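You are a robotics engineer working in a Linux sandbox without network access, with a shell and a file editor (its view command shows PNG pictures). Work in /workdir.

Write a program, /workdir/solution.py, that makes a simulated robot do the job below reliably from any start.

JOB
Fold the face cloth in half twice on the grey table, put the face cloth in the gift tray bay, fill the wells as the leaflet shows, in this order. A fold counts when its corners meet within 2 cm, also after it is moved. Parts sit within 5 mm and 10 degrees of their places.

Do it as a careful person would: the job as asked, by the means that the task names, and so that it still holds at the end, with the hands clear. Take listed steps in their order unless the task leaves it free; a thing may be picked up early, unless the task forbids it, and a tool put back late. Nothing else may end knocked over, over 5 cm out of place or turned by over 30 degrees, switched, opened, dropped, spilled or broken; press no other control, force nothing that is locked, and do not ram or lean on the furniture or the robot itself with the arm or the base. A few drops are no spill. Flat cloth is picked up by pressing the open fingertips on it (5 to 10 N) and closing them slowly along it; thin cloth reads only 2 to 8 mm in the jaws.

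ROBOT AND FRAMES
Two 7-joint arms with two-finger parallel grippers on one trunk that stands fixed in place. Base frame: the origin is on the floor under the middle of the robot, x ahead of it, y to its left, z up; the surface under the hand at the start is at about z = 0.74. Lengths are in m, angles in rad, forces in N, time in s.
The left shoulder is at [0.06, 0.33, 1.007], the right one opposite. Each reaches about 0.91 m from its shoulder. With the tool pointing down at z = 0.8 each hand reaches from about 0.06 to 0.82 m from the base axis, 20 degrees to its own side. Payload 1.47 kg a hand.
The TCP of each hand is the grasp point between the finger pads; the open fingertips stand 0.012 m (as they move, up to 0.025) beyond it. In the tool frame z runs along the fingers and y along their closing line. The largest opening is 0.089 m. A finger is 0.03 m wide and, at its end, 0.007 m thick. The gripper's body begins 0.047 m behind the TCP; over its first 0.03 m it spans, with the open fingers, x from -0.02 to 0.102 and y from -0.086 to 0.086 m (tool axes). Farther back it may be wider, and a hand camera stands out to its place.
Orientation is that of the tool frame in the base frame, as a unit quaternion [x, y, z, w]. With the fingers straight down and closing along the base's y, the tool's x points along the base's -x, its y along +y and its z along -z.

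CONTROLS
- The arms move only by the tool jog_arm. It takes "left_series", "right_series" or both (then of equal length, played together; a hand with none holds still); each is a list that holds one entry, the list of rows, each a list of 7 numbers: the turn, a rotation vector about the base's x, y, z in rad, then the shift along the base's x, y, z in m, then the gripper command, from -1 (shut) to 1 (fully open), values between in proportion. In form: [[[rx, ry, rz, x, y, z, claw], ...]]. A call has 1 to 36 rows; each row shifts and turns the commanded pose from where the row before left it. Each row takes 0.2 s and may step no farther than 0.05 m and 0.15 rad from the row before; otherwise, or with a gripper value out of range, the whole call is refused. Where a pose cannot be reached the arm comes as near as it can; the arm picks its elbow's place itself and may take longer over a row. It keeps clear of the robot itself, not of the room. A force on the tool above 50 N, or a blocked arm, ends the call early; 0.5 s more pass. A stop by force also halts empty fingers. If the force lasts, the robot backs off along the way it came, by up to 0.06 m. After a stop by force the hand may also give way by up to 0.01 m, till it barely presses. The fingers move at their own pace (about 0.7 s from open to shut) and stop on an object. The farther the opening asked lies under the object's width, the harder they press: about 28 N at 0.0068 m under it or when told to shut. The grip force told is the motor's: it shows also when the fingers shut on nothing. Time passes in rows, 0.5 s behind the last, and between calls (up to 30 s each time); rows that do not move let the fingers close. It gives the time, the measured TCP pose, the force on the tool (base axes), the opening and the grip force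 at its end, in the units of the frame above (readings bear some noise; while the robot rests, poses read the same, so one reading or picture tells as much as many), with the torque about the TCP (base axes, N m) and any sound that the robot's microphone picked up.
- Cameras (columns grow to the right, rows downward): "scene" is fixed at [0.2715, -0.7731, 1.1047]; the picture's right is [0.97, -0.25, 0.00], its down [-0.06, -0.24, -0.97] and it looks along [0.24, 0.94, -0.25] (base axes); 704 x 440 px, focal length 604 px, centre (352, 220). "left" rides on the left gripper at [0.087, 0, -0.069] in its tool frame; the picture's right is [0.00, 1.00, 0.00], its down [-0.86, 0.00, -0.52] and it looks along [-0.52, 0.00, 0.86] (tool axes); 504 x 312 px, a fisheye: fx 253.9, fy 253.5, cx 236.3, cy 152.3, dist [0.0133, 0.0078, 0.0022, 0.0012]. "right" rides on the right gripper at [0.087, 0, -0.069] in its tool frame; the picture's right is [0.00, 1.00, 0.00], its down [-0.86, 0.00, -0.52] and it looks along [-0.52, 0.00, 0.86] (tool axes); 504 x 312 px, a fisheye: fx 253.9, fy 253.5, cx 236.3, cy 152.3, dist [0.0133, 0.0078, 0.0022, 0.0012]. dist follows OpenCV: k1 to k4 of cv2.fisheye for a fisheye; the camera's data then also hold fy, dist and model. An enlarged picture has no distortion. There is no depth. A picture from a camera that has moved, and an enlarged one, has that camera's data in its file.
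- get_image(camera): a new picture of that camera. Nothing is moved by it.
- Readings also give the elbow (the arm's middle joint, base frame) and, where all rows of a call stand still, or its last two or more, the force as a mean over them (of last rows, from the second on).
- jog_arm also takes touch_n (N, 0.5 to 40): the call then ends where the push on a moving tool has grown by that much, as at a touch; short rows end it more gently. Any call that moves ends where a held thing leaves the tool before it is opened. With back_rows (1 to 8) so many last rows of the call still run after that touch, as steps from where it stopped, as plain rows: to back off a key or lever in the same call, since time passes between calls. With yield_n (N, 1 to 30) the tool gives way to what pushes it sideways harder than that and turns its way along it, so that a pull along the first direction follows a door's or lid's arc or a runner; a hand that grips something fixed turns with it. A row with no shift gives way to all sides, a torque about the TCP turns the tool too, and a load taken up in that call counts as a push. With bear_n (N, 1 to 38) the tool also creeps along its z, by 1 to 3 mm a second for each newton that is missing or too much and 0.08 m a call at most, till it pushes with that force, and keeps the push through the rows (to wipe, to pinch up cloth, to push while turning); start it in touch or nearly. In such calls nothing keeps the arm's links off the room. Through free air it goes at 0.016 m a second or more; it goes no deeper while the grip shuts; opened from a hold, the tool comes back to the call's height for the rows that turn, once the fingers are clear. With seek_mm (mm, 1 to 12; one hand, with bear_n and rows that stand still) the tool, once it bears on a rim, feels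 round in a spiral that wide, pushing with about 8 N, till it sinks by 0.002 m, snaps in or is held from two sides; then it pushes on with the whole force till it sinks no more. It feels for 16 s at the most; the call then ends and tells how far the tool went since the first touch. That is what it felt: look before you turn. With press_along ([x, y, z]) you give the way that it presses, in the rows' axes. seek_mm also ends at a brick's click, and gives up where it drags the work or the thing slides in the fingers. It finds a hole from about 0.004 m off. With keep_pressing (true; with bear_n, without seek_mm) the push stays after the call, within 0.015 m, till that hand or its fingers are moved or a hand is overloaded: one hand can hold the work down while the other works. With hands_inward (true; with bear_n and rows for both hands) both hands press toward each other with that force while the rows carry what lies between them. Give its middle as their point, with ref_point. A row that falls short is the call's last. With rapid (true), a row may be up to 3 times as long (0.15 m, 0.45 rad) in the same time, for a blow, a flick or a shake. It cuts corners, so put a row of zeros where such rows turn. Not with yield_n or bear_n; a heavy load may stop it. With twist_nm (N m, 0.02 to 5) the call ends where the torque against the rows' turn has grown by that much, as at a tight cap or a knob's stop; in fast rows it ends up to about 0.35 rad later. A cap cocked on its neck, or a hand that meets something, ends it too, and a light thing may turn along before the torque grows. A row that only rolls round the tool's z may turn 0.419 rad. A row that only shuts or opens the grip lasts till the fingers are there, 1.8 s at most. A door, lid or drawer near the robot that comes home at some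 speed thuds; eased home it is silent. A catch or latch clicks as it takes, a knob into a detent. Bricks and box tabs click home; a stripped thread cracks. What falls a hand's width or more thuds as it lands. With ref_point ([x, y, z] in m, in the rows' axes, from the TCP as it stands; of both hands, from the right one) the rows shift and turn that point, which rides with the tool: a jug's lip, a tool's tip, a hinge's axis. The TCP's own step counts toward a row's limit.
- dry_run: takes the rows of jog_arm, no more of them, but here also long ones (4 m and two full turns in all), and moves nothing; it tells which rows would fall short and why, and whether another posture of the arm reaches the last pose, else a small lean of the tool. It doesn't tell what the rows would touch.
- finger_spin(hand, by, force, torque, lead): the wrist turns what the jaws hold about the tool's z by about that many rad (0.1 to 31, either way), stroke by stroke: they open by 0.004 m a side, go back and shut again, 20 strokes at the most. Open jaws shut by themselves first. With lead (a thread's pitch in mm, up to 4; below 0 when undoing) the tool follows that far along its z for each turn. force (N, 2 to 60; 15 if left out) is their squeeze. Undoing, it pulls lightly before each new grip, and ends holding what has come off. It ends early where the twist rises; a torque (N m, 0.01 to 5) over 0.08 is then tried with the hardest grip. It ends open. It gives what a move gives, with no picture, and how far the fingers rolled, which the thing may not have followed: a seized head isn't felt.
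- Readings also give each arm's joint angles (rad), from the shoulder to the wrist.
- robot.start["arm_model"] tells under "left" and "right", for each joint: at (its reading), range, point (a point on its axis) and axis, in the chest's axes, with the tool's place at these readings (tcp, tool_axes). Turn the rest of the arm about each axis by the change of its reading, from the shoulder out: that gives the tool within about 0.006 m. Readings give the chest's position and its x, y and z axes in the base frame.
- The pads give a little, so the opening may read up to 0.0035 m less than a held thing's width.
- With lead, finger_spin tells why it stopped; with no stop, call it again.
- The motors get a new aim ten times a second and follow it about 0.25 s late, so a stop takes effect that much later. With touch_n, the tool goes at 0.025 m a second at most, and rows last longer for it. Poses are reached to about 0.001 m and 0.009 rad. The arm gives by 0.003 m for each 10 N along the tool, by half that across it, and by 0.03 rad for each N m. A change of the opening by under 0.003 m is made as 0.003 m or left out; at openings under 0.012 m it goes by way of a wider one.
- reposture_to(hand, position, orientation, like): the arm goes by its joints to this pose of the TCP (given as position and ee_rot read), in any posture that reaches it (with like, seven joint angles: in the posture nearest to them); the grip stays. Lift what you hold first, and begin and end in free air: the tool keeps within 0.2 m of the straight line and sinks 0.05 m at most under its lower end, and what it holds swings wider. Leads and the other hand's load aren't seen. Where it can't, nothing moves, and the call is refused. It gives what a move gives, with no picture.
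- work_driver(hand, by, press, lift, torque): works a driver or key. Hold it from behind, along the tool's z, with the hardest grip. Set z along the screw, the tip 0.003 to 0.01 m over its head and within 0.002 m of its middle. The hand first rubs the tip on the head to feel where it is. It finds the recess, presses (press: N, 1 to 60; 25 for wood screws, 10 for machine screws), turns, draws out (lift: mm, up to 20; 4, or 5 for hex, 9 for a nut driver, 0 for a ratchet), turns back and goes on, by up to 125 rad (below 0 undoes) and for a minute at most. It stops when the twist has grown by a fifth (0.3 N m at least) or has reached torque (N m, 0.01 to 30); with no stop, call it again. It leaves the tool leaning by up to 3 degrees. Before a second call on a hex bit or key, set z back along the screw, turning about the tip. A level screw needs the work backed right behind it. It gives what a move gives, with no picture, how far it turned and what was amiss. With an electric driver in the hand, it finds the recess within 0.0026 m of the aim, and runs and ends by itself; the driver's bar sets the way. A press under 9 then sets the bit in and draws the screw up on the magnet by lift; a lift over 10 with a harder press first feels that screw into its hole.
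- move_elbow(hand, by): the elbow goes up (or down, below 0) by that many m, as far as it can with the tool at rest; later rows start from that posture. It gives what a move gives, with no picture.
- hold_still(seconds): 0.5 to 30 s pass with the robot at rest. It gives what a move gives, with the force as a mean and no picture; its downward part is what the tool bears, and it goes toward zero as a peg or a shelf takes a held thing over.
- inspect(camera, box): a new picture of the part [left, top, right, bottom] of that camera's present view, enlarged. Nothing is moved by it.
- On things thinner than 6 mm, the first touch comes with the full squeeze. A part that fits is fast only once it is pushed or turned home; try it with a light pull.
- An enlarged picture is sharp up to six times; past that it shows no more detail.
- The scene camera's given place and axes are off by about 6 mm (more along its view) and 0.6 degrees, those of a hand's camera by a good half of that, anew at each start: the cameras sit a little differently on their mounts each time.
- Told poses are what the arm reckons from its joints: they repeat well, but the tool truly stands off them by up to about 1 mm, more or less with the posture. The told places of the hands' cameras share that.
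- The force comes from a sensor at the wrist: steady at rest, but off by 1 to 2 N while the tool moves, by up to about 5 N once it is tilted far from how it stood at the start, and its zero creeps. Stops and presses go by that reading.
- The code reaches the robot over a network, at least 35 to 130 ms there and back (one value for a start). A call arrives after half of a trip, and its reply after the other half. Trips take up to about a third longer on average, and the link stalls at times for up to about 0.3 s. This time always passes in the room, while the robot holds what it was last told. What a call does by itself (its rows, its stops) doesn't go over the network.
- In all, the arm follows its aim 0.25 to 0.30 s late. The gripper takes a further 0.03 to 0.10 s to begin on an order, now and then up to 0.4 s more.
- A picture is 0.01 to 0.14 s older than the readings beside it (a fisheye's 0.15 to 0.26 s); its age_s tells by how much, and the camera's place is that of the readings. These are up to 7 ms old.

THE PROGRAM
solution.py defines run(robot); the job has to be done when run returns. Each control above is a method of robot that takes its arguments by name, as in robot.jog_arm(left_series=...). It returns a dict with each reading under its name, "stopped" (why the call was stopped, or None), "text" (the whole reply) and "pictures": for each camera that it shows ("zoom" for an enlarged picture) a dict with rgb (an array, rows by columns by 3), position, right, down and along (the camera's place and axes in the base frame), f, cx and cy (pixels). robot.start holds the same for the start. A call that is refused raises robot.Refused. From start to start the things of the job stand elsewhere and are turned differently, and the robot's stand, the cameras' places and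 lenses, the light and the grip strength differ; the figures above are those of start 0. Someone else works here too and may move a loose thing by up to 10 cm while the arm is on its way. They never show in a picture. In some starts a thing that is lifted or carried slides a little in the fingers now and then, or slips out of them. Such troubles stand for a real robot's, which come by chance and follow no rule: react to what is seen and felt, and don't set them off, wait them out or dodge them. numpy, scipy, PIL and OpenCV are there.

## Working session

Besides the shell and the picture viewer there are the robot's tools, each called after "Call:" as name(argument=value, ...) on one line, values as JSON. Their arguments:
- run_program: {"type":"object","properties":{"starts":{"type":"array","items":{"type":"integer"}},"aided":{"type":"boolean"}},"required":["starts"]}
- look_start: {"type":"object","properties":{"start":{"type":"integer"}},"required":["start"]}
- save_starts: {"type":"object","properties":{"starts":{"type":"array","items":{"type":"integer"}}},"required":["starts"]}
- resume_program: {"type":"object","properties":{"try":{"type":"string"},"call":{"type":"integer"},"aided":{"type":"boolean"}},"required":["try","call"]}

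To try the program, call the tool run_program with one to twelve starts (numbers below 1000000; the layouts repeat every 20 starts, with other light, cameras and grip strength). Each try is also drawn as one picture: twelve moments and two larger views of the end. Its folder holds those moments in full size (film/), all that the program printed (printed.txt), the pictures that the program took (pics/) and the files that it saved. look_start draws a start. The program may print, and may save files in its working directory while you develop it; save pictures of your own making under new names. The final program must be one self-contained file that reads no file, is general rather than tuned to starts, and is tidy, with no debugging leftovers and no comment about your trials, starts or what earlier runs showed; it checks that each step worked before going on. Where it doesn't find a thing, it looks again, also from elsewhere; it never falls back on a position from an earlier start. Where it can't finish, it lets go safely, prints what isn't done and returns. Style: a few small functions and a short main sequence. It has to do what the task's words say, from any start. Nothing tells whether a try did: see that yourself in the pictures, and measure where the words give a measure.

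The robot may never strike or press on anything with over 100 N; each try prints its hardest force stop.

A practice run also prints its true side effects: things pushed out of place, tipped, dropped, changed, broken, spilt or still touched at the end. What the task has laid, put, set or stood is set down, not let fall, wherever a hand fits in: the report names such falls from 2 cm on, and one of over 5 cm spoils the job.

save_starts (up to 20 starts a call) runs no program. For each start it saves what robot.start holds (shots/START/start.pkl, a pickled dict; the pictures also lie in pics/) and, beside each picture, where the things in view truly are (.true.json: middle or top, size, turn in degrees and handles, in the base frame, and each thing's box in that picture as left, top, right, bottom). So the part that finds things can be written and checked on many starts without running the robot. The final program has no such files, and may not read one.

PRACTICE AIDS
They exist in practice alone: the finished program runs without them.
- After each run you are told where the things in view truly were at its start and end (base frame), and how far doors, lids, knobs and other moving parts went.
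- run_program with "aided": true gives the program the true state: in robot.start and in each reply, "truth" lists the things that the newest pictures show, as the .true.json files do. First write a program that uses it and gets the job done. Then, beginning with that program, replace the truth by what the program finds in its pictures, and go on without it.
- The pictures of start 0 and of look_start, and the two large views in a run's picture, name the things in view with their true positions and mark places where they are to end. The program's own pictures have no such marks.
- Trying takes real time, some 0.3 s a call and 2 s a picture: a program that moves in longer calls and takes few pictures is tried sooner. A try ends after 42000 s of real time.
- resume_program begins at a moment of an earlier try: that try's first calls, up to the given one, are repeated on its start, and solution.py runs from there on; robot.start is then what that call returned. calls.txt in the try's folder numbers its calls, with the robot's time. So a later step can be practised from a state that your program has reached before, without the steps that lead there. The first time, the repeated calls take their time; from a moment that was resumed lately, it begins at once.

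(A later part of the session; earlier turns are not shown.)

Call:
run_program(starts=[43,45,41,48,51,59,67,50,52,56,46,49], aided=true)

```text
start 43: the program ran to its end; ended at 144 s after 91 calls; force stops 0; side effects: none; picture: runs/019_start43/film.png
truly, at the start (base frame, m): face cloth middle [0.61, 0.384, 0.76], its own corners [[0.626, 0.457, 0.743], [0.554, 0.394, 0.743], [0.586, 0.243, 0.743], [0.712, 0.444, 0.744]], 36% lying open; grey table top [0.759, 0.361, 0.74], turned -90.0 degrees; gift tray bay top [0.676, 0.141, 0.744], turned -90.0 degrees; yellow guest soap middle [0.463, 0.241, 0.752], turned -67.0 degrees; orange guest soap middle [0.444, -0.084, 0.752], turned -134.0 degrees; red guest soap middle [0.509, 0.168, 0.752], turned 169.0 degrees; purple guest soap middle [0.524, 0.06, 0.752], turned 170.0 degrees; blue guest soap middle [0.428, 0.052, 0.752], turned -47.0 degrees; green guest soap middle [0.528, 0.244, 0.752], turned -91.0 degrees; bath oil vial middle [0.411, 0.139, 0.774], turned 178.0 degrees; bath oil vial middle [0.436, -0.019, 0.774], turned 98.0 degrees; lip balm stick middle [0.4, 0.233, 0.772], turned -170.0 degrees; lip balm stick middle [0.442, 0.181, 0.772], turned -96.0 degrees; lip balm stick middle [0.479, -0.017, 0.772], turned 16.0 degrees; yellow soap strip middle [0.649, -0.186, 0.747], turned -1.0 degrees; purple soap strip middle [0.649, -0.229, 0.747], turned 0.0 degrees
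truly, at the end (base frame, m): face cloth middle [0.697, 0.166, 0.763], its own corners [[0.733, 0.227, 0.748], [0.742, 0.216, 0.764], [0.737, 0.227, 0.76], [0.729, 0.23, 0.756]], 22% lying open; grey table top [0.759, 0.361, 0.74], turned -90.0 degrees; gift tray bay top [0.676, 0.141, 0.744], turned -90.0 degrees; yellow guest soap middle [0.463, 0.241, 0.752], turned -67.0 degrees; orange guest soap middle [0.444, -0.084, 0.752], turned -134.0 degrees; red guest soap middle [0.509, 0.168, 0.752], turned 169.0 degrees; purple guest soap middle [0.524, 0.06, 0.752], turned 170.0 degrees; blue guest soap middle [0.428, 0.052, 0.752], turned -47.0 degrees; green guest soap middle [0.528, 0.244, 0.752], turned -91.0 degrees; bath oil vial middle [0.411, 0.139, 0.774], turned 178.0 degrees; bath oil vial middle [0.436, -0.019, 0.774], turned 98.0 degrees; lip balm stick middle [0.464, 0.115, 0.772], turned -170.0 degrees; lip balm stick middle [0.442, 0.181, 0.772], turned -96.0 degrees; lip balm stick middle [0.479, -0.017, 0.772], turned 16.0 degrees; gift tray middle [0.676, 0.063, 0.752], turned -90.0 degrees; gift leaflet middle [0.903, 0.093, 0.873], turned -88.0 degrees

start 45: the program ran to its end; ended at 136 s after 85 calls; force stops 0; side effects: none; picture: runs/019_start45/film.png
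truly, at the start (base frame, m): face cloth middle [0.66, 0.334, 0.76], its own corners [[0.676, 0.407, 0.743], [0.604, 0.344, 0.743], [0.636, 0.192, 0.743], [0.762, 0.394, 0.744]], 36% lying open; grey table top [0.809, 0.311, 0.74], turned -90.0 degrees; gift tray bay top [0.726, 0.09, 0.744], turned -90.0 degrees; yellow guest soap middle [0.449, 0.199, 0.752], turned -61.0 degrees; orange guest soap middle [0.483, 0.058, 0.752], turned 109.0 degrees; red guest soap middle [0.527, 0.186, 0.752], turned 51.0 degrees; purple guest soap middle [0.5, -0.134, 0.752], turned 105.0 degrees; blue guest soap middle [0.58, 0.029, 0.752], turned -26.0 degrees; green guest soap middle [0.569, -0.048, 0.752], turned -19.0 degrees; bath oil vial middle [0.53, 0.118, 0.774], turned -94.0 degrees; bath oil vial middle [0.505, -0.079, 0.774], turned -17.0 degrees; lip balm stick middle [0.487, 0.116, 0.772], turned -113.0 degrees; lip balm stick middle [0.557, -0.124, 0.772], turned 95.0 degrees; lip balm stick middle [0.505, -0.008, 0.772], turned 20.0 degrees; yellow soap strip middle [0.699, -0.236, 0.747], turned -1.0 degrees; purple soap strip middle [0.699, -0.28, 0.747], turned 0.0 degrees
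truly, at the end (base frame, m): face cloth middle [0.751, 0.118, 0.764], its own corners [[0.786, 0.181, 0.747], [0.795, 0.17, 0.763], [0.789, 0.18, 0.758], [0.782, 0.181, 0.752]], 22% lying open; grey table top [0.809, 0.311, 0.74], turned -90.0 degrees; gift tray bay top [0.726, 0.09, 0.744], turned -90.0 degrees; yellow guest soap middle [0.449, 0.199, 0.752], turned -61.0 degrees; orange guest soap middle [0.483, 0.058, 0.752], turned 109.0 degrees; red guest soap middle [0.527, 0.186, 0.752], turned 51.0 degrees; purple guest soap middle [0.5, -0.134, 0.752], turned 105.0 degrees; blue guest soap middle [0.58, 0.029, 0.752], turned -26.0 degrees; green guest soap middle [0.569, -0.048, 0.752], turned -19.0 degrees; bath oil vial middle [0.53, 0.118, 0.774], turned -94.0 degrees; bath oil vial middle [0.505, -0.079, 0.774], turned -17.0 degrees; lip balm stick middle [0.487, 0.116, 0.772], turned -113.0 degrees; lip balm stick middle [0.557, -0.124, 0.772], turned 95.0 degrees; lip balm stick middle [0.505, -0.008, 0.772], turned 20.0 degrees; gift tray middle [0.726, 0.013, 0.752], turned -90.0 degrees; gift leaflet middle [0.987, 0.079, 0.873], turned -101.0 degrees

start 41: the program ran to its end; ended at 132 s after 83 calls; force stops 0; side effects: none; picture: runs/019_start41/film.png
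truly, at the start (base frame, m): face cloth middle [0.66, 0.234, 0.76], its own corners [[0.676, 0.307, 0.743], [0.604, 0.244, 0.743], [0.636, 0.093, 0.743], [0.762, 0.294, 0.744]], 36% lying open; grey table top [0.809, 0.211, 0.74], turned -90.0 degrees; gift tray bay top [0.726, -0.009, 0.744], turned -90.0 degrees; yellow guest soap middle [0.579, 0.034, 0.752], turned 156.0 degrees; orange guest soap middle [0.525, -0.276, 0.752], turned 79.0 degrees; red guest soap middle [0.568, 0.101, 0.752], turned -31.0 degrees; purple guest soap middle [0.497, 0.105, 0.752], turned -23.0 degrees; blue guest soap middle [0.516, -0.14, 0.752], turned 87.0 degrees; green guest soap middle [0.54, -0.044, 0.752], turned -143.0 degrees; bath oil vial middle [0.569, -0.222, 0.774], turned 165.0 degrees; bath oil vial middle [0.47, -0.245, 0.774], turned 148.0 degrees; lip balm stick middle [0.568, -0.128, 0.772], turned 81.0 degrees; lip balm stick middle [0.463, -0.183, 0.772], turned -126.0 degrees; lip balm stick middle [0.463, -0.071, 0.772], turned 82.0 degrees; gift tray middle [0.726, -0.087, 0.752], turned -90.0 degrees; yellow soap strip middle [0.699, -0.336, 0.747], turned -1.0 degrees
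truly, at the end (base frame, m): face cloth middle [0.749, 0.018, 0.762], its own corners [[0.772, 0.04, 0.747], [0.796, 0.07, 0.766], [0.791, 0.082, 0.748], [0.788, 0.074, 0.747]], 24% lying open; grey table top [0.809, 0.211, 0.74], turned -90.0 degrees; gift tray bay top [0.726, -0.009, 0.744], turned -90.0 degrees; yellow guest soap middle [0.579, 0.034, 0.752], turned 156.0 degrees; orange guest soap middle [0.525, -0.276, 0.752], turned 79.0 degrees; red guest soap middle [0.568, 0.101, 0.752], turned -31.0 degrees; purple guest soap middle [0.497, 0.105, 0.752], turned -23.0 degrees; blue guest soap middle [0.516, -0.14, 0.752], turned 87.0 degrees; green guest soap middle [0.54, -0.044, 0.752], turned -143.0 degrees; bath oil vial middle [0.569, -0.222, 0.774], turned 165.0 degrees; bath oil vial middle [0.47, -0.245, 0.774], turned 148.0 degrees; lip balm stick middle [0.568, -0.128, 0.772], turned 81.0 degrees; lip balm stick middle [0.463, -0.183, 0.772], turned -126.0 degrees; lip balm stick middle [0.463, -0.071, 0.772], turned 82.0 degrees; gift leaflet middle [0.965, 0.047, 0.873], turned -85.0 degrees; gift tray middle [0.726, -0.087, 0.752], turned -90.0 degrees

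start 48: the program ran to its end; ended at 144 s after 91 calls; force stops 0; side effects: none; picture: runs/019_start48/film.png
truly, at the start (base frame, m): face cloth middle [0.61, 0.234, 0.76], its own corners [[0.626, 0.307, 0.743], [0.554, 0.244, 0.743], [0.586, 0.093, 0.743], [0.712, 0.294, 0.744]], 36% lying open; grey table top [0.759, 0.211, 0.74], turned -90.0 degrees; gift tray bay top [0.676, -0.009, 0.744], turned -90.0 degrees; yellow guest soap middle [0.492, 0.019, 0.752], turned 163.0 degrees; orange guest soap middle [0.412, -0.001, 0.752], turned 79.0 degrees; red guest soap middle [0.521, 0.103, 0.752], turned 167.0 degrees; purple guest soap middle [0.441, -0.249, 0.752], turned -121.0 degrees; blue guest soap middle [0.433, -0.171, 0.752], turned -123.0 degrees; green guest soap middle [0.484, -0.107, 0.752], turned 81.0 degrees; bath oil vial middle [0.405, 0.172, 0.774], turned -11.0 degrees; bath oil vial middle [0.512, -0.037, 0.774], turned -44.0 degrees; lip balm stick middle [0.521, -0.229, 0.772], turned -156.0 degrees; lip balm stick middle [0.533, -0.104, 0.772], turned 28.0 degrees; lip balm stick middle [0.427, -0.096, 0.772], turned 53.0 degrees; yellow soap strip middle [0.649, -0.336, 0.747], turned -1.0 degrees; purple soap strip middle [0.649, -0.379, 0.747], turned 0.0 degrees
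truly, at the end (base frame, m): face cloth middle [0.704, 0.016, 0.765], its own corners [[0.732, 0.073, 0.747], [0.735, 0.073, 0.766], [0.737, 0.081, 0.761], [0.733, 0.082, 0.755]], 21% lying open; grey table top [0.759, 0.211, 0.74], turned -90.0 degrees; gift tray bay top [0.676, -0.009, 0.744], turned -90.0 degrees; yellow guest soap middle [0.492, 0.019, 0.752], turned 163.0 degrees; orange guest soap middle [0.412, -0.001, 0.752], turned 79.0 degrees; red guest soap middle [0.521, 0.103, 0.752], turned 167.0 degrees; purple guest soap middle [0.441, -0.249, 0.752], turned -121.0 degrees; blue guest soap middle [0.433, -0.171, 0.752], turned -123.0 degrees; green guest soap middle [0.484, -0.107, 0.752], turned 81.0 degrees; bath oil vial middle [0.416, 0.066, 0.774], turned -10.0 degrees; bath oil vial middle [0.512, -0.037, 0.774], turned -44.0 degrees; lip balm stick middle [0.521, -0.229, 0.772], turned -156.0 degrees; lip balm stick middle [0.533, -0.104, 0.772], turned 28.0 degrees; lip balm stick middle [0.427, -0.096, 0.772], turned 53.0 degrees; gift tray middle [0.676, -0.087, 0.752], turned -90.0 degrees; gift leaflet middle [0.947, -0.052, 0.873], turned -78.0 degrees

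start 51: the program ran to its end; ended at 149 s after 91 calls; force stops 0; side effects: none; picture: runs/019_start51/film.png
truly, at the start (base frame, m): face cloth middle [0.56, 0.234, 0.76], its own corners [[0.576, 0.307, 0.743], [0.504, 0.244, 0.743], [0.536, 0.093, 0.743], [0.662, 0.294, 0.744]], 36% lying open; grey table top [0.709, 0.211, 0.74], turned -90.0 degrees; gift tray bay top [0.626, -0.009, 0.744], turned -90.0 degrees; yellow guest soap middle [0.476, -0.032, 0.752], turned 1.0 degrees; orange guest soap middle [0.385, 0.022, 0.752], turned 155.0 degrees; red guest soap middle [0.362, 0.19, 0.752], turned -159.0 degrees; purple guest soap middle [0.472, 0.07, 0.752], turned 50.0 degrees; blue guest soap middle [0.411, -0.241, 0.752], turned -146.0 degrees; green guest soap middle [0.41, -0.069, 0.752], turned -4.0 degrees; bath oil vial middle [0.474, -0.231, 0.774], turned -50.0 degrees; bath oil vial middle [0.38, -0.131, 0.774], turned 3.0 degrees; lip balm stick middle [0.484, -0.185, 0.772], turned 3.0 degrees; lip balm stick middle [0.369, -0.178, 0.772], turned 106.0 degrees; lip balm stick middle [0.411, -0.175, 0.772], turned 35.0 degrees; yellow soap strip middle [0.599, -0.336, 0.747], turned -1.0 degrees; purple soap strip middle [0.599, -0.38, 0.747], turned 0.0 degrees
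truly, at the end (base frame, m): face cloth middle [0.646, 0.01, 0.764], its own corners [[0.68, 0.062, 0.747], [0.688, 0.062, 0.764], [0.685, 0.072, 0.758], [0.682, 0.07, 0.752]], 21% lying open; grey table top [0.709, 0.211, 0.74], turned -90.0 degrees; gift tray bay top [0.626, -0.009, 0.744], turned -90.0 degrees; yellow guest soap middle [0.476, -0.032, 0.752], turned 1.0 degrees; orange guest soap middle [0.385, 0.022, 0.752], turned 155.0 degrees; red guest soap middle [0.475, -0.095, 0.752], turned -158.0 degrees; purple guest soap middle [0.472, 0.07, 0.752], turned 50.0 degrees; blue guest soap middle [0.411, -0.241, 0.752], turned -146.0 degrees; green guest soap middle [0.41, -0.069, 0.752], turned -4.0 degrees; bath oil vial middle [0.474, -0.231, 0.774], turned -50.0 degrees; bath oil vial middle [0.38, -0.131, 0.774], turned 3.0 degrees; lip balm stick middle [0.484, -0.185, 0.772], turned 3.0 degrees; lip balm stick middle [0.369, -0.178, 0.772], turned 106.0 degrees; lip balm stick middle [0.411, -0.175, 0.772], turned 35.0 degrees; gift tray middle [0.626, -0.087, 0.752], turned -90.0 degrees; gift leaflet middle [0.897, -0.033, 0.873], turned -104.0 degrees

start 59: the program ran to its end; ended at 164 s after 101 calls; force stops 0; side effects: none; picture: runs/019_start59/film.png
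truly, at the start (base frame, m): face cloth middle [0.56, 0.334, 0.76], its own corners [[0.576, 0.407, 0.743], [0.504, 0.344, 0.743], [0.536, 0.193, 0.743], [0.662, 0.394, 0.744]], 36% lying open; grey table top [0.709, 0.311, 0.74], turned -90.0 degrees; gift tray bay top [0.626, 0.091, 0.744], turned -90.0 degrees; yellow guest soap middle [0.464, 0.094, 0.752], turned 76.0 degrees; orange guest soap middle [0.403, 0.067, 0.752], turned 85.0 degrees; red guest soap middle [0.362, 0.191, 0.752], turned -151.0 degrees; purple guest soap middle [0.487, -0.084, 0.752], turned 104.0 degrees; blue guest soap middle [0.343, -0.005, 0.752], turned 61.0 degrees; green guest soap middle [0.427, -0.013, 0.752], turned 97.0 degrees; bath oil vial middle [0.379, 0.122, 0.774], turned 147.0 degrees; bath oil vial middle [0.364, -0.104, 0.774], turned 82.0 degrees; lip balm stick middle [0.451, 0.15, 0.772], turned -87.0 degrees; lip balm stick middle [0.476, 0.302, 0.772], turned -79.0 degrees; lip balm stick middle [0.458, 0.202, 0.772], turned -67.0 degrees; gift tray middle [0.626, 0.013, 0.752], turned -90.0 degrees; yellow soap strip middle [0.599, -0.236, 0.747], turned -1.0 degrees
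truly, at the end (base frame, m): face cloth middle [0.654, 0.119, 0.765], its own corners [[0.696, 0.181, 0.749], [0.698, 0.168, 0.764], [0.695, 0.18, 0.76], [0.693, 0.179, 0.755]], 21% lying open; grey table top [0.709, 0.311, 0.74], turned -90.0 degrees; gift tray bay top [0.626, 0.091, 0.744], turned -90.0 degrees; yellow guest soap middle [0.464, 0.094, 0.752], turned 76.0 degrees; orange guest soap middle [0.403, 0.067, 0.752], turned 85.0 degrees; red guest soap middle [0.362, 0.191, 0.752], turned -151.0 degrees; purple guest soap middle [0.487, -0.084, 0.752], turned 104.0 degrees; blue guest soap middle [0.343, -0.005, 0.752], turned 61.0 degrees; green guest soap middle [0.427, -0.013, 0.752], turned 97.0 degrees; bath oil vial middle [0.379, 0.122, 0.774], turned 147.0 degrees; bath oil vial middle [0.364, -0.104, 0.774], turned 82.0 degrees; lip balm stick middle [0.451, 0.15, 0.772], turned -87.0 degrees; lip balm stick middle [0.419, -0.079, 0.772], turned -80.0 degrees; lip balm stick middle [0.477, 0.029, 0.772], turned -68.0 degrees; gift leaflet middle [0.872, 0.09, 0.873], turned -87.0 degrees; gift tray middle [0.626, 0.013, 0.752], turned -90.0 degrees

start 67: the program ran to its end; ended at 126 s after 83 calls; force stops 0; side effects: none; picture: runs/019_start67/film.png
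truly, at the start (base frame, m): face cloth middle [0.56, 0.284, 0.76], its own corners [[0.576, 0.357, 0.743], [0.504, 0.294, 0.743], [0.536, 0.143, 0.743], [0.662, 0.344, 0.744]], 36% lying open; grey table top [0.709, 0.261, 0.74], turned -90.0 degrees; gift tray bay top [0.626, 0.041, 0.744], turned -90.0 degrees; yellow guest soap middle [0.475, 0.143, 0.752], turned -92.0 degrees; orange guest soap middle [0.374, -0.003, 0.752], turned -148.0 degrees; red guest soap middle [0.407, 0.144, 0.752], turned 48.0 degrees; purple guest soap middle [0.473, -0.158, 0.752], turned 107.0 degrees; blue guest soap middle [0.41, -0.125, 0.752], turned 88.0 degrees; green guest soap middle [0.479, 0.007, 0.752], turned 90.0 degrees; bath oil vial middle [0.424, 0.071, 0.774], turned -85.0 degrees; bath oil vial middle [0.365, -0.183, 0.774], turned 40.0 degrees; lip balm stick middle [0.459, -0.042, 0.772], turned 154.0 degrees; lip balm stick middle [0.43, 0.016, 0.772], turned -109.0 degrees; lip balm stick middle [0.4, -0.076, 0.772], turned 54.0 degrees; yellow soap strip middle [0.599, -0.286, 0.747], turned -1.0 degrees; purple soap strip middle [0.599, -0.33, 0.747], turned 0.0 degrees
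truly, at the end (base frame, m): face cloth middle [0.654, 0.071, 0.765], its own corners [[0.697, 0.123, 0.747], [0.699, 0.118, 0.764], [0.697, 0.131, 0.758], [0.696, 0.129, 0.752]], 22% lying open; grey table top [0.709, 0.261, 0.74], turned -90.0 degrees; gift tray bay top [0.626, 0.041, 0.744], turned -90.0 degrees; yellow guest soap middle [0.475, 0.143, 0.752], turned -92.0 degrees; orange guest soap middle [0.374, -0.003, 0.752], turned -148.0 degrees; red guest soap middle [0.407, 0.144, 0.752], turned 48.0 degrees; purple guest soap middle [0.473, -0.158, 0.752], turned 107.0 degrees; blue guest soap middle [0.41, -0.125, 0.752], turned 88.0 degrees; green guest soap middle [0.479, 0.007, 0.752], turned 90.0 degrees; bath oil vial middle [0.424, 0.071, 0.774], turned -85.0 degrees; bath oil vial middle [0.365, -0.183, 0.774], turned 40.0 degrees; lip balm stick middle [0.459, -0.042, 0.772], turned 154.0 degrees; lip balm stick middle [0.43, 0.016, 0.772], turned -109.0 degrees; lip balm stick middle [0.4, -0.076, 0.772], turned 54.0 degrees; gift tray middle [0.626, -0.037, 0.752], turned -90.0 degrees; gift leaflet middle [0.908, 0.053, 0.873], turned -95.0 degrees

start 50: the program ran to its end; ended at 164 s after 99 calls; force stops 0; side effects: none; picture: runs/019_start50/film.png
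truly, at the start (base frame, m): face cloth middle [0.51, 0.234, 0.76], its own corners [[0.526, 0.307, 0.743], [0.454, 0.244, 0.743], [0.486, 0.093, 0.743], [0.612, 0.294, 0.744]], 36% lying open; grey table top [0.659, 0.211, 0.74], turned -90.0 degrees; gift tray bay top [0.576, -0.009, 0.744], turned -90.0 degrees; yellow guest soap middle [0.422, 0.025, 0.752], turned 76.0 degrees; orange guest soap middle [0.343, 0.006, 0.752], turned -145.0 degrees; red guest soap middle [0.357, 0.084, 0.752], turned 97.0 degrees; purple guest soap middle [0.422, -0.217, 0.752], turned -167.0 degrees; blue guest soap middle [0.359, -0.186, 0.752], turned 91.0 degrees; green guest soap middle [0.365, -0.107, 0.752], turned 85.0 degrees; bath oil vial middle [0.442, 0.105, 0.774], turned 73.0 degrees; bath oil vial middle [0.405, -0.052, 0.774], turned -52.0 degrees; lip balm stick middle [0.307, 0.151, 0.772], turned 24.0 degrees; lip balm stick middle [0.305, -0.262, 0.772], turned 177.0 degrees; lip balm stick middle [0.303, -0.137, 0.772], turned -89.0 degrees; gift tray middle [0.576, -0.087, 0.752], turned -90.0 degrees; yellow soap strip middle [0.549, -0.336, 0.747], turned -1.0 degrees
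truly, at the end (base frame, m): face cloth middle [0.542, -0.018, 0.763], its own corners [[0.555, 0.12, 0.747], [0.62, -0.12, 0.774], [0.583, 0.023, 0.765], [0.587, 0.033, 0.753]], 32% lying open; grey table top [0.659, 0.211, 0.74], turned -90.0 degrees; gift tray bay top [0.576, -0.009, 0.744], turned -90.0 degrees; yellow guest soap middle [0.422, 0.025, 0.752], turned 76.0 degrees; orange guest soap middle [0.343, 0.006, 0.752], turned -145.0 degrees; red guest soap middle [0.357, 0.084, 0.752], turned 97.0 degrees; purple guest soap middle [0.422, -0.217, 0.752], turned -167.0 degrees; blue guest soap middle [0.359, -0.186, 0.752], turned 91.0 degrees; green guest soap middle [0.365, -0.107, 0.752], turned 85.0 degrees; bath oil vial middle [0.318, -0.054, 0.774], turned 73.0 degrees; bath oil vial middle [0.405, -0.052, 0.774], turned -52.0 degrees; lip balm stick middle [0.43, -0.107, 0.772], turned 24.0 degrees; lip balm stick middle [0.305, -0.262, 0.772], turned 177.0 degrees; lip balm stick middle [0.303, -0.137, 0.772], turned -89.0 degrees; gift tray middle [0.576, -0.087, 0.752], turned -90.0 degrees; gift leaflet middle [0.829, 0.037, 0.873], turned -102.0 degrees

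start 52: the program ran to its end; ended at 142 s after 91 calls; force stops 0; side effects: none; picture: runs/019_start52/film.png
truly, at the start (base frame, m): face cloth middle [0.56, 0.234, 0.76], its own corners [[0.576, 0.307, 0.743], [0.504, 0.244, 0.743], [0.536, 0.093, 0.743], [0.662, 0.294, 0.744]], 36% lying open; grey table top [0.709, 0.211, 0.74], turned -90.0 degrees; gift tray bay top [0.626, -0.009, 0.744], turned -90.0 degrees; yellow guest soap middle [0.473, 0.093, 0.752], turned 48.0 degrees; orange guest soap middle [0.435, -0.038, 0.752], turned 85.0 degrees; red guest soap middle [0.399, 0.079, 0.752], turned 90.0 degrees; purple guest soap middle [0.446, 0.02, 0.752], turned 174.0 degrees; blue guest soap middle [0.392, -0.149, 0.752], turned -87.0 degrees; green guest soap middle [0.478, -0.152, 0.752], turned 115.0 degrees; bath oil vial middle [0.363, -0.008, 0.774], turned 147.0 degrees; bath oil vial middle [0.445, -0.232, 0.774], turned -108.0 degrees; lip balm stick middle [0.351, 0.077, 0.772], turned -33.0 degrees; lip balm stick middle [0.378, -0.235, 0.772], turned -155.0 degrees; lip balm stick middle [0.362, -0.101, 0.772], turned 166.0 degrees; yellow soap strip middle [0.599, -0.336, 0.747], turned -1.0 degrees; purple soap strip middle [0.599, -0.38, 0.747], turned 0.0 degrees
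truly, at the end (base frame, m): face cloth middle [0.647, 0.014, 0.764], its own corners [[0.681, 0.072, 0.747], [0.686, 0.066, 0.765], [0.686, 0.076, 0.76], [0.682, 0.081, 0.753]], 21% lying open; grey table top [0.709, 0.211, 0.74], turned -90.0 degrees; gift tray bay top [0.626, -0.009, 0.744], turned -90.0 degrees; yellow guest soap middle [0.473, 0.093, 0.752], turned 48.0 degrees; orange guest soap middle [0.435, -0.038, 0.752], turned 85.0 degrees; red guest soap middle [0.399, 0.079, 0.752], turned 90.0 degrees; purple guest soap middle [0.446, 0.02, 0.752], turned 174.0 degrees; blue guest soap middle [0.392, -0.149, 0.752], turned -87.0 degrees; green guest soap middle [0.478, -0.152, 0.752], turned 115.0 degrees; bath oil vial middle [0.363, -0.008, 0.774], turned 147.0 degrees; bath oil vial middle [0.445, -0.232, 0.774], turned -108.0 degrees; lip balm stick middle [0.478, -0.088, 0.772], turned -33.0 degrees; lip balm stick middle [0.378, -0.235, 0.772], turned -155.0 degrees; lip balm stick middle [0.362, -0.101, 0.772], turned 166.0 degrees; gift tray middle [0.626, -0.087, 0.752], turned -90.0 degrees; gift leaflet middle [0.899, 0.034, 0.873], turned -106.0 degrees

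start 56: the program ran to its end; ended at 125 s after 85 calls; force stops 0; side effects: none; picture: runs/019_start56/film.png
truly, at the start (base frame, m): face cloth middle [0.51, 0.334, 0.76], its own corners [[0.526, 0.407, 0.743], [0.454, 0.344, 0.743], [0.486, 0.192, 0.743], [0.612, 0.394, 0.744]], 36% lying open; grey table top [0.659, 0.311, 0.74], turned -90.0 degrees; gift tray bay top [0.576, 0.09, 0.744], turned -90.0 degrees; yellow guest soap middle [0.423, 0.161, 0.752], turned -26.0 degrees; orange guest soap middle [0.419, 0.073, 0.752], turned 154.0 degrees; red guest soap middle [0.346, 0.123, 0.752], turned 100.0 degrees; purple guest soap middle [0.43, -0.136, 0.752], turned 94.0 degrees; blue guest soap middle [0.327, -0.055, 0.752], turned -40.0 degrees; green guest soap middle [0.329, -0.129, 0.752], turned -83.0 degrees; bath oil vial middle [0.3, 0.176, 0.774], turned -124.0 degrees; bath oil vial middle [0.441, -0.059, 0.774], turned -50.0 degrees; lip balm stick middle [0.385, -0.019, 0.772], turned 168.0 degrees; lip balm stick middle [0.363, 0.037, 0.772], turned -24.0 degrees; lip balm stick middle [0.313, 0.002, 0.772], turned -119.0 degrees; yellow soap strip middle [0.549, -0.236, 0.747], turned -1.0 degrees; gift tray middle [0.576, 0.013, 0.752], turned -90.0 degrees
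truly, at the end (base frame, m): face cloth middle [0.602, 0.113, 0.765], its own corners [[0.638, 0.166, 0.747], [0.644, 0.161, 0.763], [0.642, 0.173, 0.758], [0.638, 0.168, 0.752]], 22% lying open; grey table top [0.659, 0.311, 0.74], turned -90.0 degrees; gift tray bay top [0.576, 0.09, 0.744], turned -90.0 degrees; yellow guest soap middle [0.423, 0.161, 0.752], turned -26.0 degrees; orange guest soap middle [0.419, 0.073, 0.752], turned 154.0 degrees; red guest soap middle [0.346, 0.123, 0.752], turned 100.0 degrees; purple guest soap middle [0.43, -0.136, 0.752], turned 94.0 degrees; blue guest soap middle [0.327, -0.055, 0.752], turned -40.0 degrees; green guest soap middle [0.329, -0.129, 0.752], turned -83.0 degrees; bath oil vial middle [0.3, 0.176, 0.774], turned -124.0 degrees; bath oil vial middle [0.441, -0.059, 0.774], turned -50.0 degrees; lip balm stick middle [0.385, -0.019, 0.772], turned 168.0 degrees; lip balm stick middle [0.363, 0.037, 0.772], turned -24.0 degrees; lip balm stick middle [0.313, 0.002, 0.772], turned -119.0 degrees; gift tray middle [0.576, 0.013, 0.752], turned -90.0 degrees; gift leaflet middle [0.869, 0.152, 0.873], turned -98.0 degrees

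start 46: the program ran to its end; ended at 142 s after 91 calls; force stops 0; side effects: none; picture: runs/019_start46/film.png
truly, at the start (base frame, m): face cloth middle [0.66, 0.334, 0.76], its own corners [[0.676, 0.407, 0.743], [0.604, 0.344, 0.743], [0.636, 0.192, 0.743], [0.762, 0.394, 0.744]], 36% lying open; grey table top [0.809, 0.311, 0.74], turned -90.0 degrees; gift tray bay top [0.726, 0.09, 0.744], turned -90.0 degrees; yellow guest soap middle [0.476, 0.134, 0.752], turned 97.0 degrees; orange guest soap middle [0.54, 0.046, 0.752], turned -81.0 degrees; red guest soap middle [0.571, 0.127, 0.752], turned -24.0 degrees; purple guest soap middle [0.586, -0.137, 0.752], turned -163.0 degrees; blue guest soap middle [0.459, -0.031, 0.752], turned 6.0 degrees; green guest soap middle [0.557, -0.02, 0.752], turned -103.0 degrees; bath oil vial middle [0.53, -0.085, 0.774], turned 2.0 degrees; bath oil vial middle [0.457, -0.142, 0.774], turned 156.0 degrees; lip balm stick middle [0.555, 0.197, 0.772], turned 36.0 degrees; lip balm stick middle [0.511, -0.165, 0.772], turned -50.0 degrees; lip balm stick middle [0.462, 0.083, 0.772], turned -50.0 degrees; yellow soap strip middle [0.699, -0.236, 0.747], turned -1.0 degrees; purple soap strip middle [0.699, -0.28, 0.747], turned 0.0 degrees
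truly, at the end (base frame, m): face cloth middle [0.734, 0.103, 0.76], its own corners [[0.772, 0.171, 0.748], [0.78, 0.156, 0.762], [0.78, 0.169, 0.757], [0.764, 0.17, 0.753]], 24% lying open; grey table top [0.809, 0.311, 0.74], turned -90.0 degrees; gift tray bay top [0.726, 0.09, 0.744], turned -90.0 degrees; yellow guest soap middle [0.476, 0.134, 0.752], turned 97.0 degrees; orange guest soap middle [0.54, 0.046, 0.752], turned -81.0 degrees; red guest soap middle [0.571, 0.127, 0.752], turned -24.0 degrees; purple guest soap middle [0.586, -0.137, 0.752], turned -163.0 degrees; blue guest soap middle [0.459, -0.031, 0.752], turned 6.0 degrees; green guest soap middle [0.557, -0.02, 0.752], turned -103.0 degrees; bath oil vial middle [0.53, -0.085, 0.774], turned 2.0 degrees; bath oil vial middle [0.457, -0.142, 0.774], turned 156.0 degrees; lip balm stick middle [0.526, 0.168, 0.772], turned 36.0 degrees; lip balm stick middle [0.511, -0.165, 0.772], turned -50.0 degrees; lip balm stick middle [0.462, 0.083, 0.772], turned -50.0 degrees; gift tray middle [0.726, 0.013, 0.752], turned -90.0 degrees; gift leaflet middle [1.05, 0.148, 0.873], turned -88.0 degrees

start 49: the program ran to its end; ended at 161 s after 99 calls; force stops 0; side effects: none; picture: runs/019_start49/film.png
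truly, at the start (base frame, m): face cloth middle [0.56, 0.284, 0.76], its own corners [[0.576, 0.357, 0.743], [0.504, 0.294, 0.743], [0.536, 0.143, 0.743], [0.662, 0.344, 0.744]], 36% lying open; grey table top [0.709, 0.261, 0.74], turned -90.0 degrees; gift tray bay top [0.626, 0.041, 0.744], turned -90.0 degrees; yellow guest soap middle [0.485, 0.047, 0.752], turned 71.0 degrees; orange guest soap middle [0.379, -0.011, 0.752], turned -50.0 degrees; red guest soap middle [0.346, 0.123, 0.752], turned 153.0 degrees; purple guest soap middle [0.48, -0.149, 0.752], turned -2.0 degrees; blue guest soap middle [0.412, -0.16, 0.752], turned 104.0 degrees; green guest soap middle [0.423, -0.085, 0.752], turned -86.0 degrees; bath oil vial middle [0.419, 0.132, 0.774], turned 90.0 degrees; bath oil vial middle [0.351, -0.117, 0.774], turned -85.0 degrees; lip balm stick middle [0.486, 0.152, 0.772], turned -148.0 degrees; lip balm stick middle [0.472, 0.104, 0.772], turned -137.0 degrees; lip balm stick middle [0.478, -0.075, 0.772], turned 31.0 degrees; gift tray middle [0.626, -0.037, 0.752], turned -90.0 degrees; yellow soap strip middle [0.599, -0.286, 0.747], turned -1.0 degrees
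truly, at the end (base frame, m): face cloth middle [0.648, 0.063, 0.761], its own corners [[0.678, 0.125, 0.747], [0.684, 0.119, 0.766], [0.687, 0.131, 0.761], [0.681, 0.131, 0.755]], 24% lying open; grey table top [0.709, 0.261, 0.74], turned -90.0 degrees; gift tray bay top [0.626, 0.041, 0.744], turned -90.0 degrees; yellow guest soap middle [0.485, 0.047, 0.752], turned 71.0 degrees; orange guest soap middle [0.379, -0.011, 0.752], turned -50.0 degrees; red guest soap middle [0.346, 0.123, 0.752], turned 153.0 degrees; purple guest soap middle [0.48, -0.149, 0.752], turned -2.0 degrees; blue guest soap middle [0.412, -0.16, 0.752], turned 104.0 degrees; green guest soap middle [0.423, -0.085, 0.752], turned -86.0 degrees; bath oil vial middle [0.414, 0.115, 0.774], turned 90.0 degrees; bath oil vial middle [0.351, -0.117, 0.774], turned -85.0 degrees; lip balm stick middle [0.42, 0.055, 0.772], turned -148.0 degrees; lip balm stick middle [0.472, 0.104, 0.772], turned -137.0 degrees; lip balm stick middle [0.478, -0.075, 0.772], turned 31.0 degrees; gift tray middle [0.626, -0.037, 0.752], turned -90.0 degrees; gift leaflet middle [0.923, 0.06, 0.873], turned -84.0 degrees
```

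```bash
cd /workdir && ls && cat src/a_head.py src/b_arms.py
```

```text
__pycache__
build.sh
calib013.pkl
dev.py
lg.sh
lib.py
mont.py
pics
pp.py
prog.py
runs
see.py
shots
snaps.py
solution.py
src
start0
sub.py
t1.py
t10.py
t11.py
t12.py
t13.py
t14.py
t15.py
t16.py
t17.py
t18.py
t2.py
t3.py
t4.py
t5.py
t6.py
t7.py
t8.py
t8h.py
t9.py
tops.py
tsee.py
v
views.py
viz.py
"""Folds the face cloth twice, lays it in the gift tray's bay and fills the wells.

Lengths are in m and angles in degrees, in the base frame. Everything is found with the hand cameras.
"""
from collections import namedtuple
from itertools import permutations

import cv2
import numpy as np
from scipy.ndimage import gaussian_filter1d, maximum_filter1d
from scipy.optimize import least_squares
from scipy.spatial.transform import Rotation

MM = 0.001
TABLE = 0.74
UP = np.array([0.0, 0.0, 1.0])
OPEN = 0.0888
SHOULDER = {"left": np.array([0.06, 0.33, 1.007]), "right": np.array([0.06, -0.33, 1.007])}

# width and height of a part, radius of the circle that its top shows, and how far down the fingers take it
Shape = namedtuple("Shape", "width height top grip")
SOAP = Shape(0.038, 0.025, 0.0178, 0.0105)
VIAL = Shape(0.025, 0.068, 0.0085, 0.044)
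BALM = Shape(0.018, 0.064, 0.009, 0.040)
SOAP_HUES = {"red": -5, "orange": 16, "yellow": 50, "green": 130, "blue": 221, "purple": 257}

# The tray's frame lies amid the six large wells, with y toward the bay. The wells are in the leaflet's order.
Well = namedtuple("Well", "kind shape at")
WELLS = [
    Well("red", SOAP, (-0.060, 0.0275)), Well("orange", SOAP, (0.0, 0.0275)), Well("yellow", SOAP, (0.060, 0.0275)),
    Well("green", SOAP, (-0.060, -0.0275)), Well("blue", SOAP, (0.0, -0.0275)), Well("purple", SOAP, (0.060, -0.0275)),
    Well("vial", VIAL, (0.074, -0.0767)), Well("vial", VIAL, (0.034, -0.0767)),
    Well("balm", BALM, (-0.004, -0.0767)), Well("balm", BALM, (-0.040, -0.0767)), Well("balm", BALM, (-0.076, -0.0767)),
]
SHAPES = {well.kind: well.shape for well in WELLS}
TRAY_MIDDLE, TRAY_HALF = (0.0, 0.0715), (0.1, 0.175)
BAY_MIDDLE, BAY_HALF = (0.0, 0.149), (0.096, 0.093)
FLOOR, FOAM, WALL = TABLE + 0.004, TABLE + 0.016, TABLE + 0.024


class Trouble(Exception):
    """A step cannot be done."""


# ---------------------------------------------------------------- geometry

def unit(v):
    return v / np.linalg.norm(v)


def dist(a, b):
    return np.linalg.norm(np.subtract(a, b), axis=-1)


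def heading(v):
    return np.degrees(np.arctan2(v[1], v[0]))


def toward(angle):
    return np.stack([np.cos(np.radians(angle)), np.sin(np.radians(angle))], -1)


def wrap(angle):
    return (angle + 180) % 360 - 180


def cross(a, b):
    return a[..., 0] * b[..., 1] - a[..., 1] * b[..., 0]


def at_height(xy, z):
    xy = np.asarray(xy, float)
    return np.concatenate([xy, np.full(xy.shape[:-1] + (1,), z)], -1)


def on_tray(tray, local):
    """Base-frame place of points given in the frame of a tray (x, y, angle)."""
    local = np.asarray(local, float)
    return tray[:2] + local[..., :1] * toward(tray[2]) + local[..., 1:] * toward(tray[2] + 90)


def off_tray(tray, xy):
    """How far points lie outside the tray; below 0 inside it."""
    d = xy - on_tray(tray, TRAY_MIDDLE)
    return np.maximum(abs(d @ toward(tray[2])) - TRAY_HALF[0], abs(d @ toward(tray[2] + 90)) - TRAY_HALF[1])


def tool(facing, lean=0.0):
    """Fingers down, the camera on the side that `facing` points to, the fingers leaning that way by `lean`."""
    return Rotation.from_euler("ZY", [facing, -lean], degrees=True).as_matrix() @ np.diag([1.0, -1.0, -1.0])


def facing_and_lean(turn):
    return np.array([wrap(heading(-turn[:2, 1]) - 90), np.degrees(np.arctan2(turn[2, 0], -turn[2, 2]))])


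def tip_length(opening):
    """How far the fingertips stand beyond the TCP: they swing on links as the jaws move."""
    return np.sqrt(0.055 ** 2 - (opening / 2 - 0.0089) ** 2) - 0.030


def tips_at(xy, z, turn, opening=0.01):
    """The TCP that puts the middle of the fingertips over xy and their lowest edge at height z."""
    return at_height(xy, z + 0.015 * abs(turn[2, 0])) - turn[:, 2] * tip_length(opening)


def in_reach(hand, tcp, turn):
    wrist = tcp - 0.247 * turn[:, 2] - SHOULDER[hand]
    along = wrist @ turn[:, 2]
    return np.hypot(along, np.linalg.norm(wrist - along * turn[:, 2]) - 0.076) < 0.617


def least_lean(hand, xy, z, facing):
    """The least lean with which the fingertips reach a place, or 90."""
    for lean in range(75):
        turn = tool(facing, lean)
        if in_reach(hand, tips_at(xy, z, turn), turn):
            return lean
    return 90


def outward(hand, xy):
    return heading(xy - SHOULDER[hand][:2])


# ---------------------------------------------------------------- arms and cameras

# A point of a hand's way; what is None stays as it is.
Via = namedtuple("Via", "tcp turn opening", defaults=(None, None, None))
REST = {"left": Via((0.36, 0.46, 1.05), tool(10, 10)), "right": Via((0.33, -0.40, 1.05), tool(-10, 10))}
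MIDDLE_FACING = {"left": -60, "right": 50}


class Arms:
    def __init__(self, robot):
        self.robot, self.now = robot, robot.start
        self.asked = {hand: min(self.width(hand), OPEN) for hand in SHOULDER}
        self.mount = {hand: np.zeros(6) for hand in SHOULDER}
        self.lens = {}
        for hand in SHOULDER:
            picture, (tcp, turn) = robot.start["pictures"][hand], self.pose(hand)
            self.lens[hand] = dict(picture, position=(np.array(picture["position"]) - tcp) @ turn,
                                   axes=turn.T @ camera_axes(picture), cast=colour_cast(picture["rgb"]))

    def pose(self, hand):
        return np.array(self.now[hand + "_position"]), Rotation.from_quat(self.now[hand + "_ee_rot"]).as_matrix()

    def width(self, hand):
        return self.now[hand + "_width"]

    def move(self, ways, step=0.045, swing=0.14, **options):
        """Takes each hand along its list of Vias, together. Tells whether the call was stopped."""
        state = {hand: Via(*self.pose(hand), self.asked[hand]) for hand in ways}
        rows = {hand: [] for hand in ways}
        for vias in zip(*ways.values()):
            legs = {}
            for hand, via in zip(ways, vias):
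                old = state[hand]
                new = state[hand] = Via(*(o if n is None else n for o, n in zip(old, via)))
                legs[hand] = np.r_[Rotation.from_matrix(new.turn @ old.turn.T).as_rotvec(), np.subtract(new.tcp, old.tcp)]
            count = 1 + int(max(max(dist(leg[:3], 0) / swing, dist(leg[3:], 0) / step) for leg in legs.values()))
            for hand, leg in legs.items():
                rows[hand] += [[*leg / count, state[hand].opening / OPEN * 2 - 1]] * count
        for first in range(0, len(rows[hand]), 36):
            series = {hand + "_series": [np.array(rows[hand][first:first + 36]).tolist()] for hand in ways}
            self.now = self.robot.jog_arm(**series, **options)
            if self.now["stopped"]:
                break
        self.asked.update({hand: state[hand].opening for hand in ways})
        return bool(self.now["stopped"])

    def travel(self, **ways):
        """A brisk move of empty hands through free air. The wrist turns the way that keeps it off its stop."""
        legs = {hand: [self.halfway(hand, via), via, Via()] for hand, via in ways.items()}
        if self.move(legs, step=0.08, swing=0.3, rapid=True):
            raise Trouble("a hand was stopped on its way: " + self.now["stopped"])

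    def reposture(self, hand, via):
        """Goes to a Via high up, in the posture from which the arm stretches out without meeting a joint's end."""
        side = -1 if hand == "left" else 1
        like = [side * 1.0, 0.5, -side * 1.0, 2.0, 0.0, 1.0, self.now[hand + "_joint angles"][6]]
        self.now = self.robot.reposture_to(hand=hand, position=list(via.tcp), like=like,
                                           orientation=list(Rotation.from_matrix(via.turn).as_quat()))

    def halfway(self, hand, via):
        tcp, turn = self.pose(hand)
        goal = Via(*(o if n is None else n for o, n in zip((tcp, turn, None), via)))
        facings, leans = np.transpose([facing_and_lean(turn), facing_and_lean(goal.turn)])
        facings = wrap(facings - MIDDLE_FACING[hand]) + MIDDLE_FACING[hand]
        return Via((tcp + goal.tcp) / 2, tool(facings.mean(), leans.mean()), via.opening)

    def view(self, hand, point, facing, distance, lean=22, slant=0):
        """The Via from which the camera sees a point, `slant` degrees off straight down toward `facing`."""
        turn = tool(facing, lean)
        camera = point - distance * tool(facing, slant)[:, 2]
        return Via(camera - turn @ self.lens[hand]["position"], turn)

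    def picture(self, hand, point, radius):
        """An undistorted picture of what lies within about `radius` of a point."""
        (tcp, turn), lens = self.pose(hand), self.lens[hand]
        ray = ((point - tcp) @ turn - lens["position"]) @ lens["axes"]
        middle = np.array([lens["cx"], lens["cy"]]) + lens["f"] * np.arccos(unit(ray)[2]) * unit(ray[:2])
        half = lens["f"] * np.arctan(radius / dist(ray, 0))
        box = np.clip(np.r_[middle - half, middle + half], 0, lens["rgb"].shape[1::-1] * 2)
        picture = self.robot.inspect(camera=hand, box=[int(v) for v in box])["pictures"]["zoom"]
        picture = dict(picture, hand=hand, axes=camera_axes(picture), body=turn @ lens["axes"],
                       rgb=without_cast(picture["rgb"], lens["cast"]))
        return without_fingers(remounted(picture, self.mount[hand]), tcp, turn, self.width(hand))

    def look(self, hand, point, facing, distance, radius, lean=22, slant=0):
        self.travel(**{hand: self.view(hand, point, facing, distance, lean, slant)})
        return self.picture(hand, point, radius)
```

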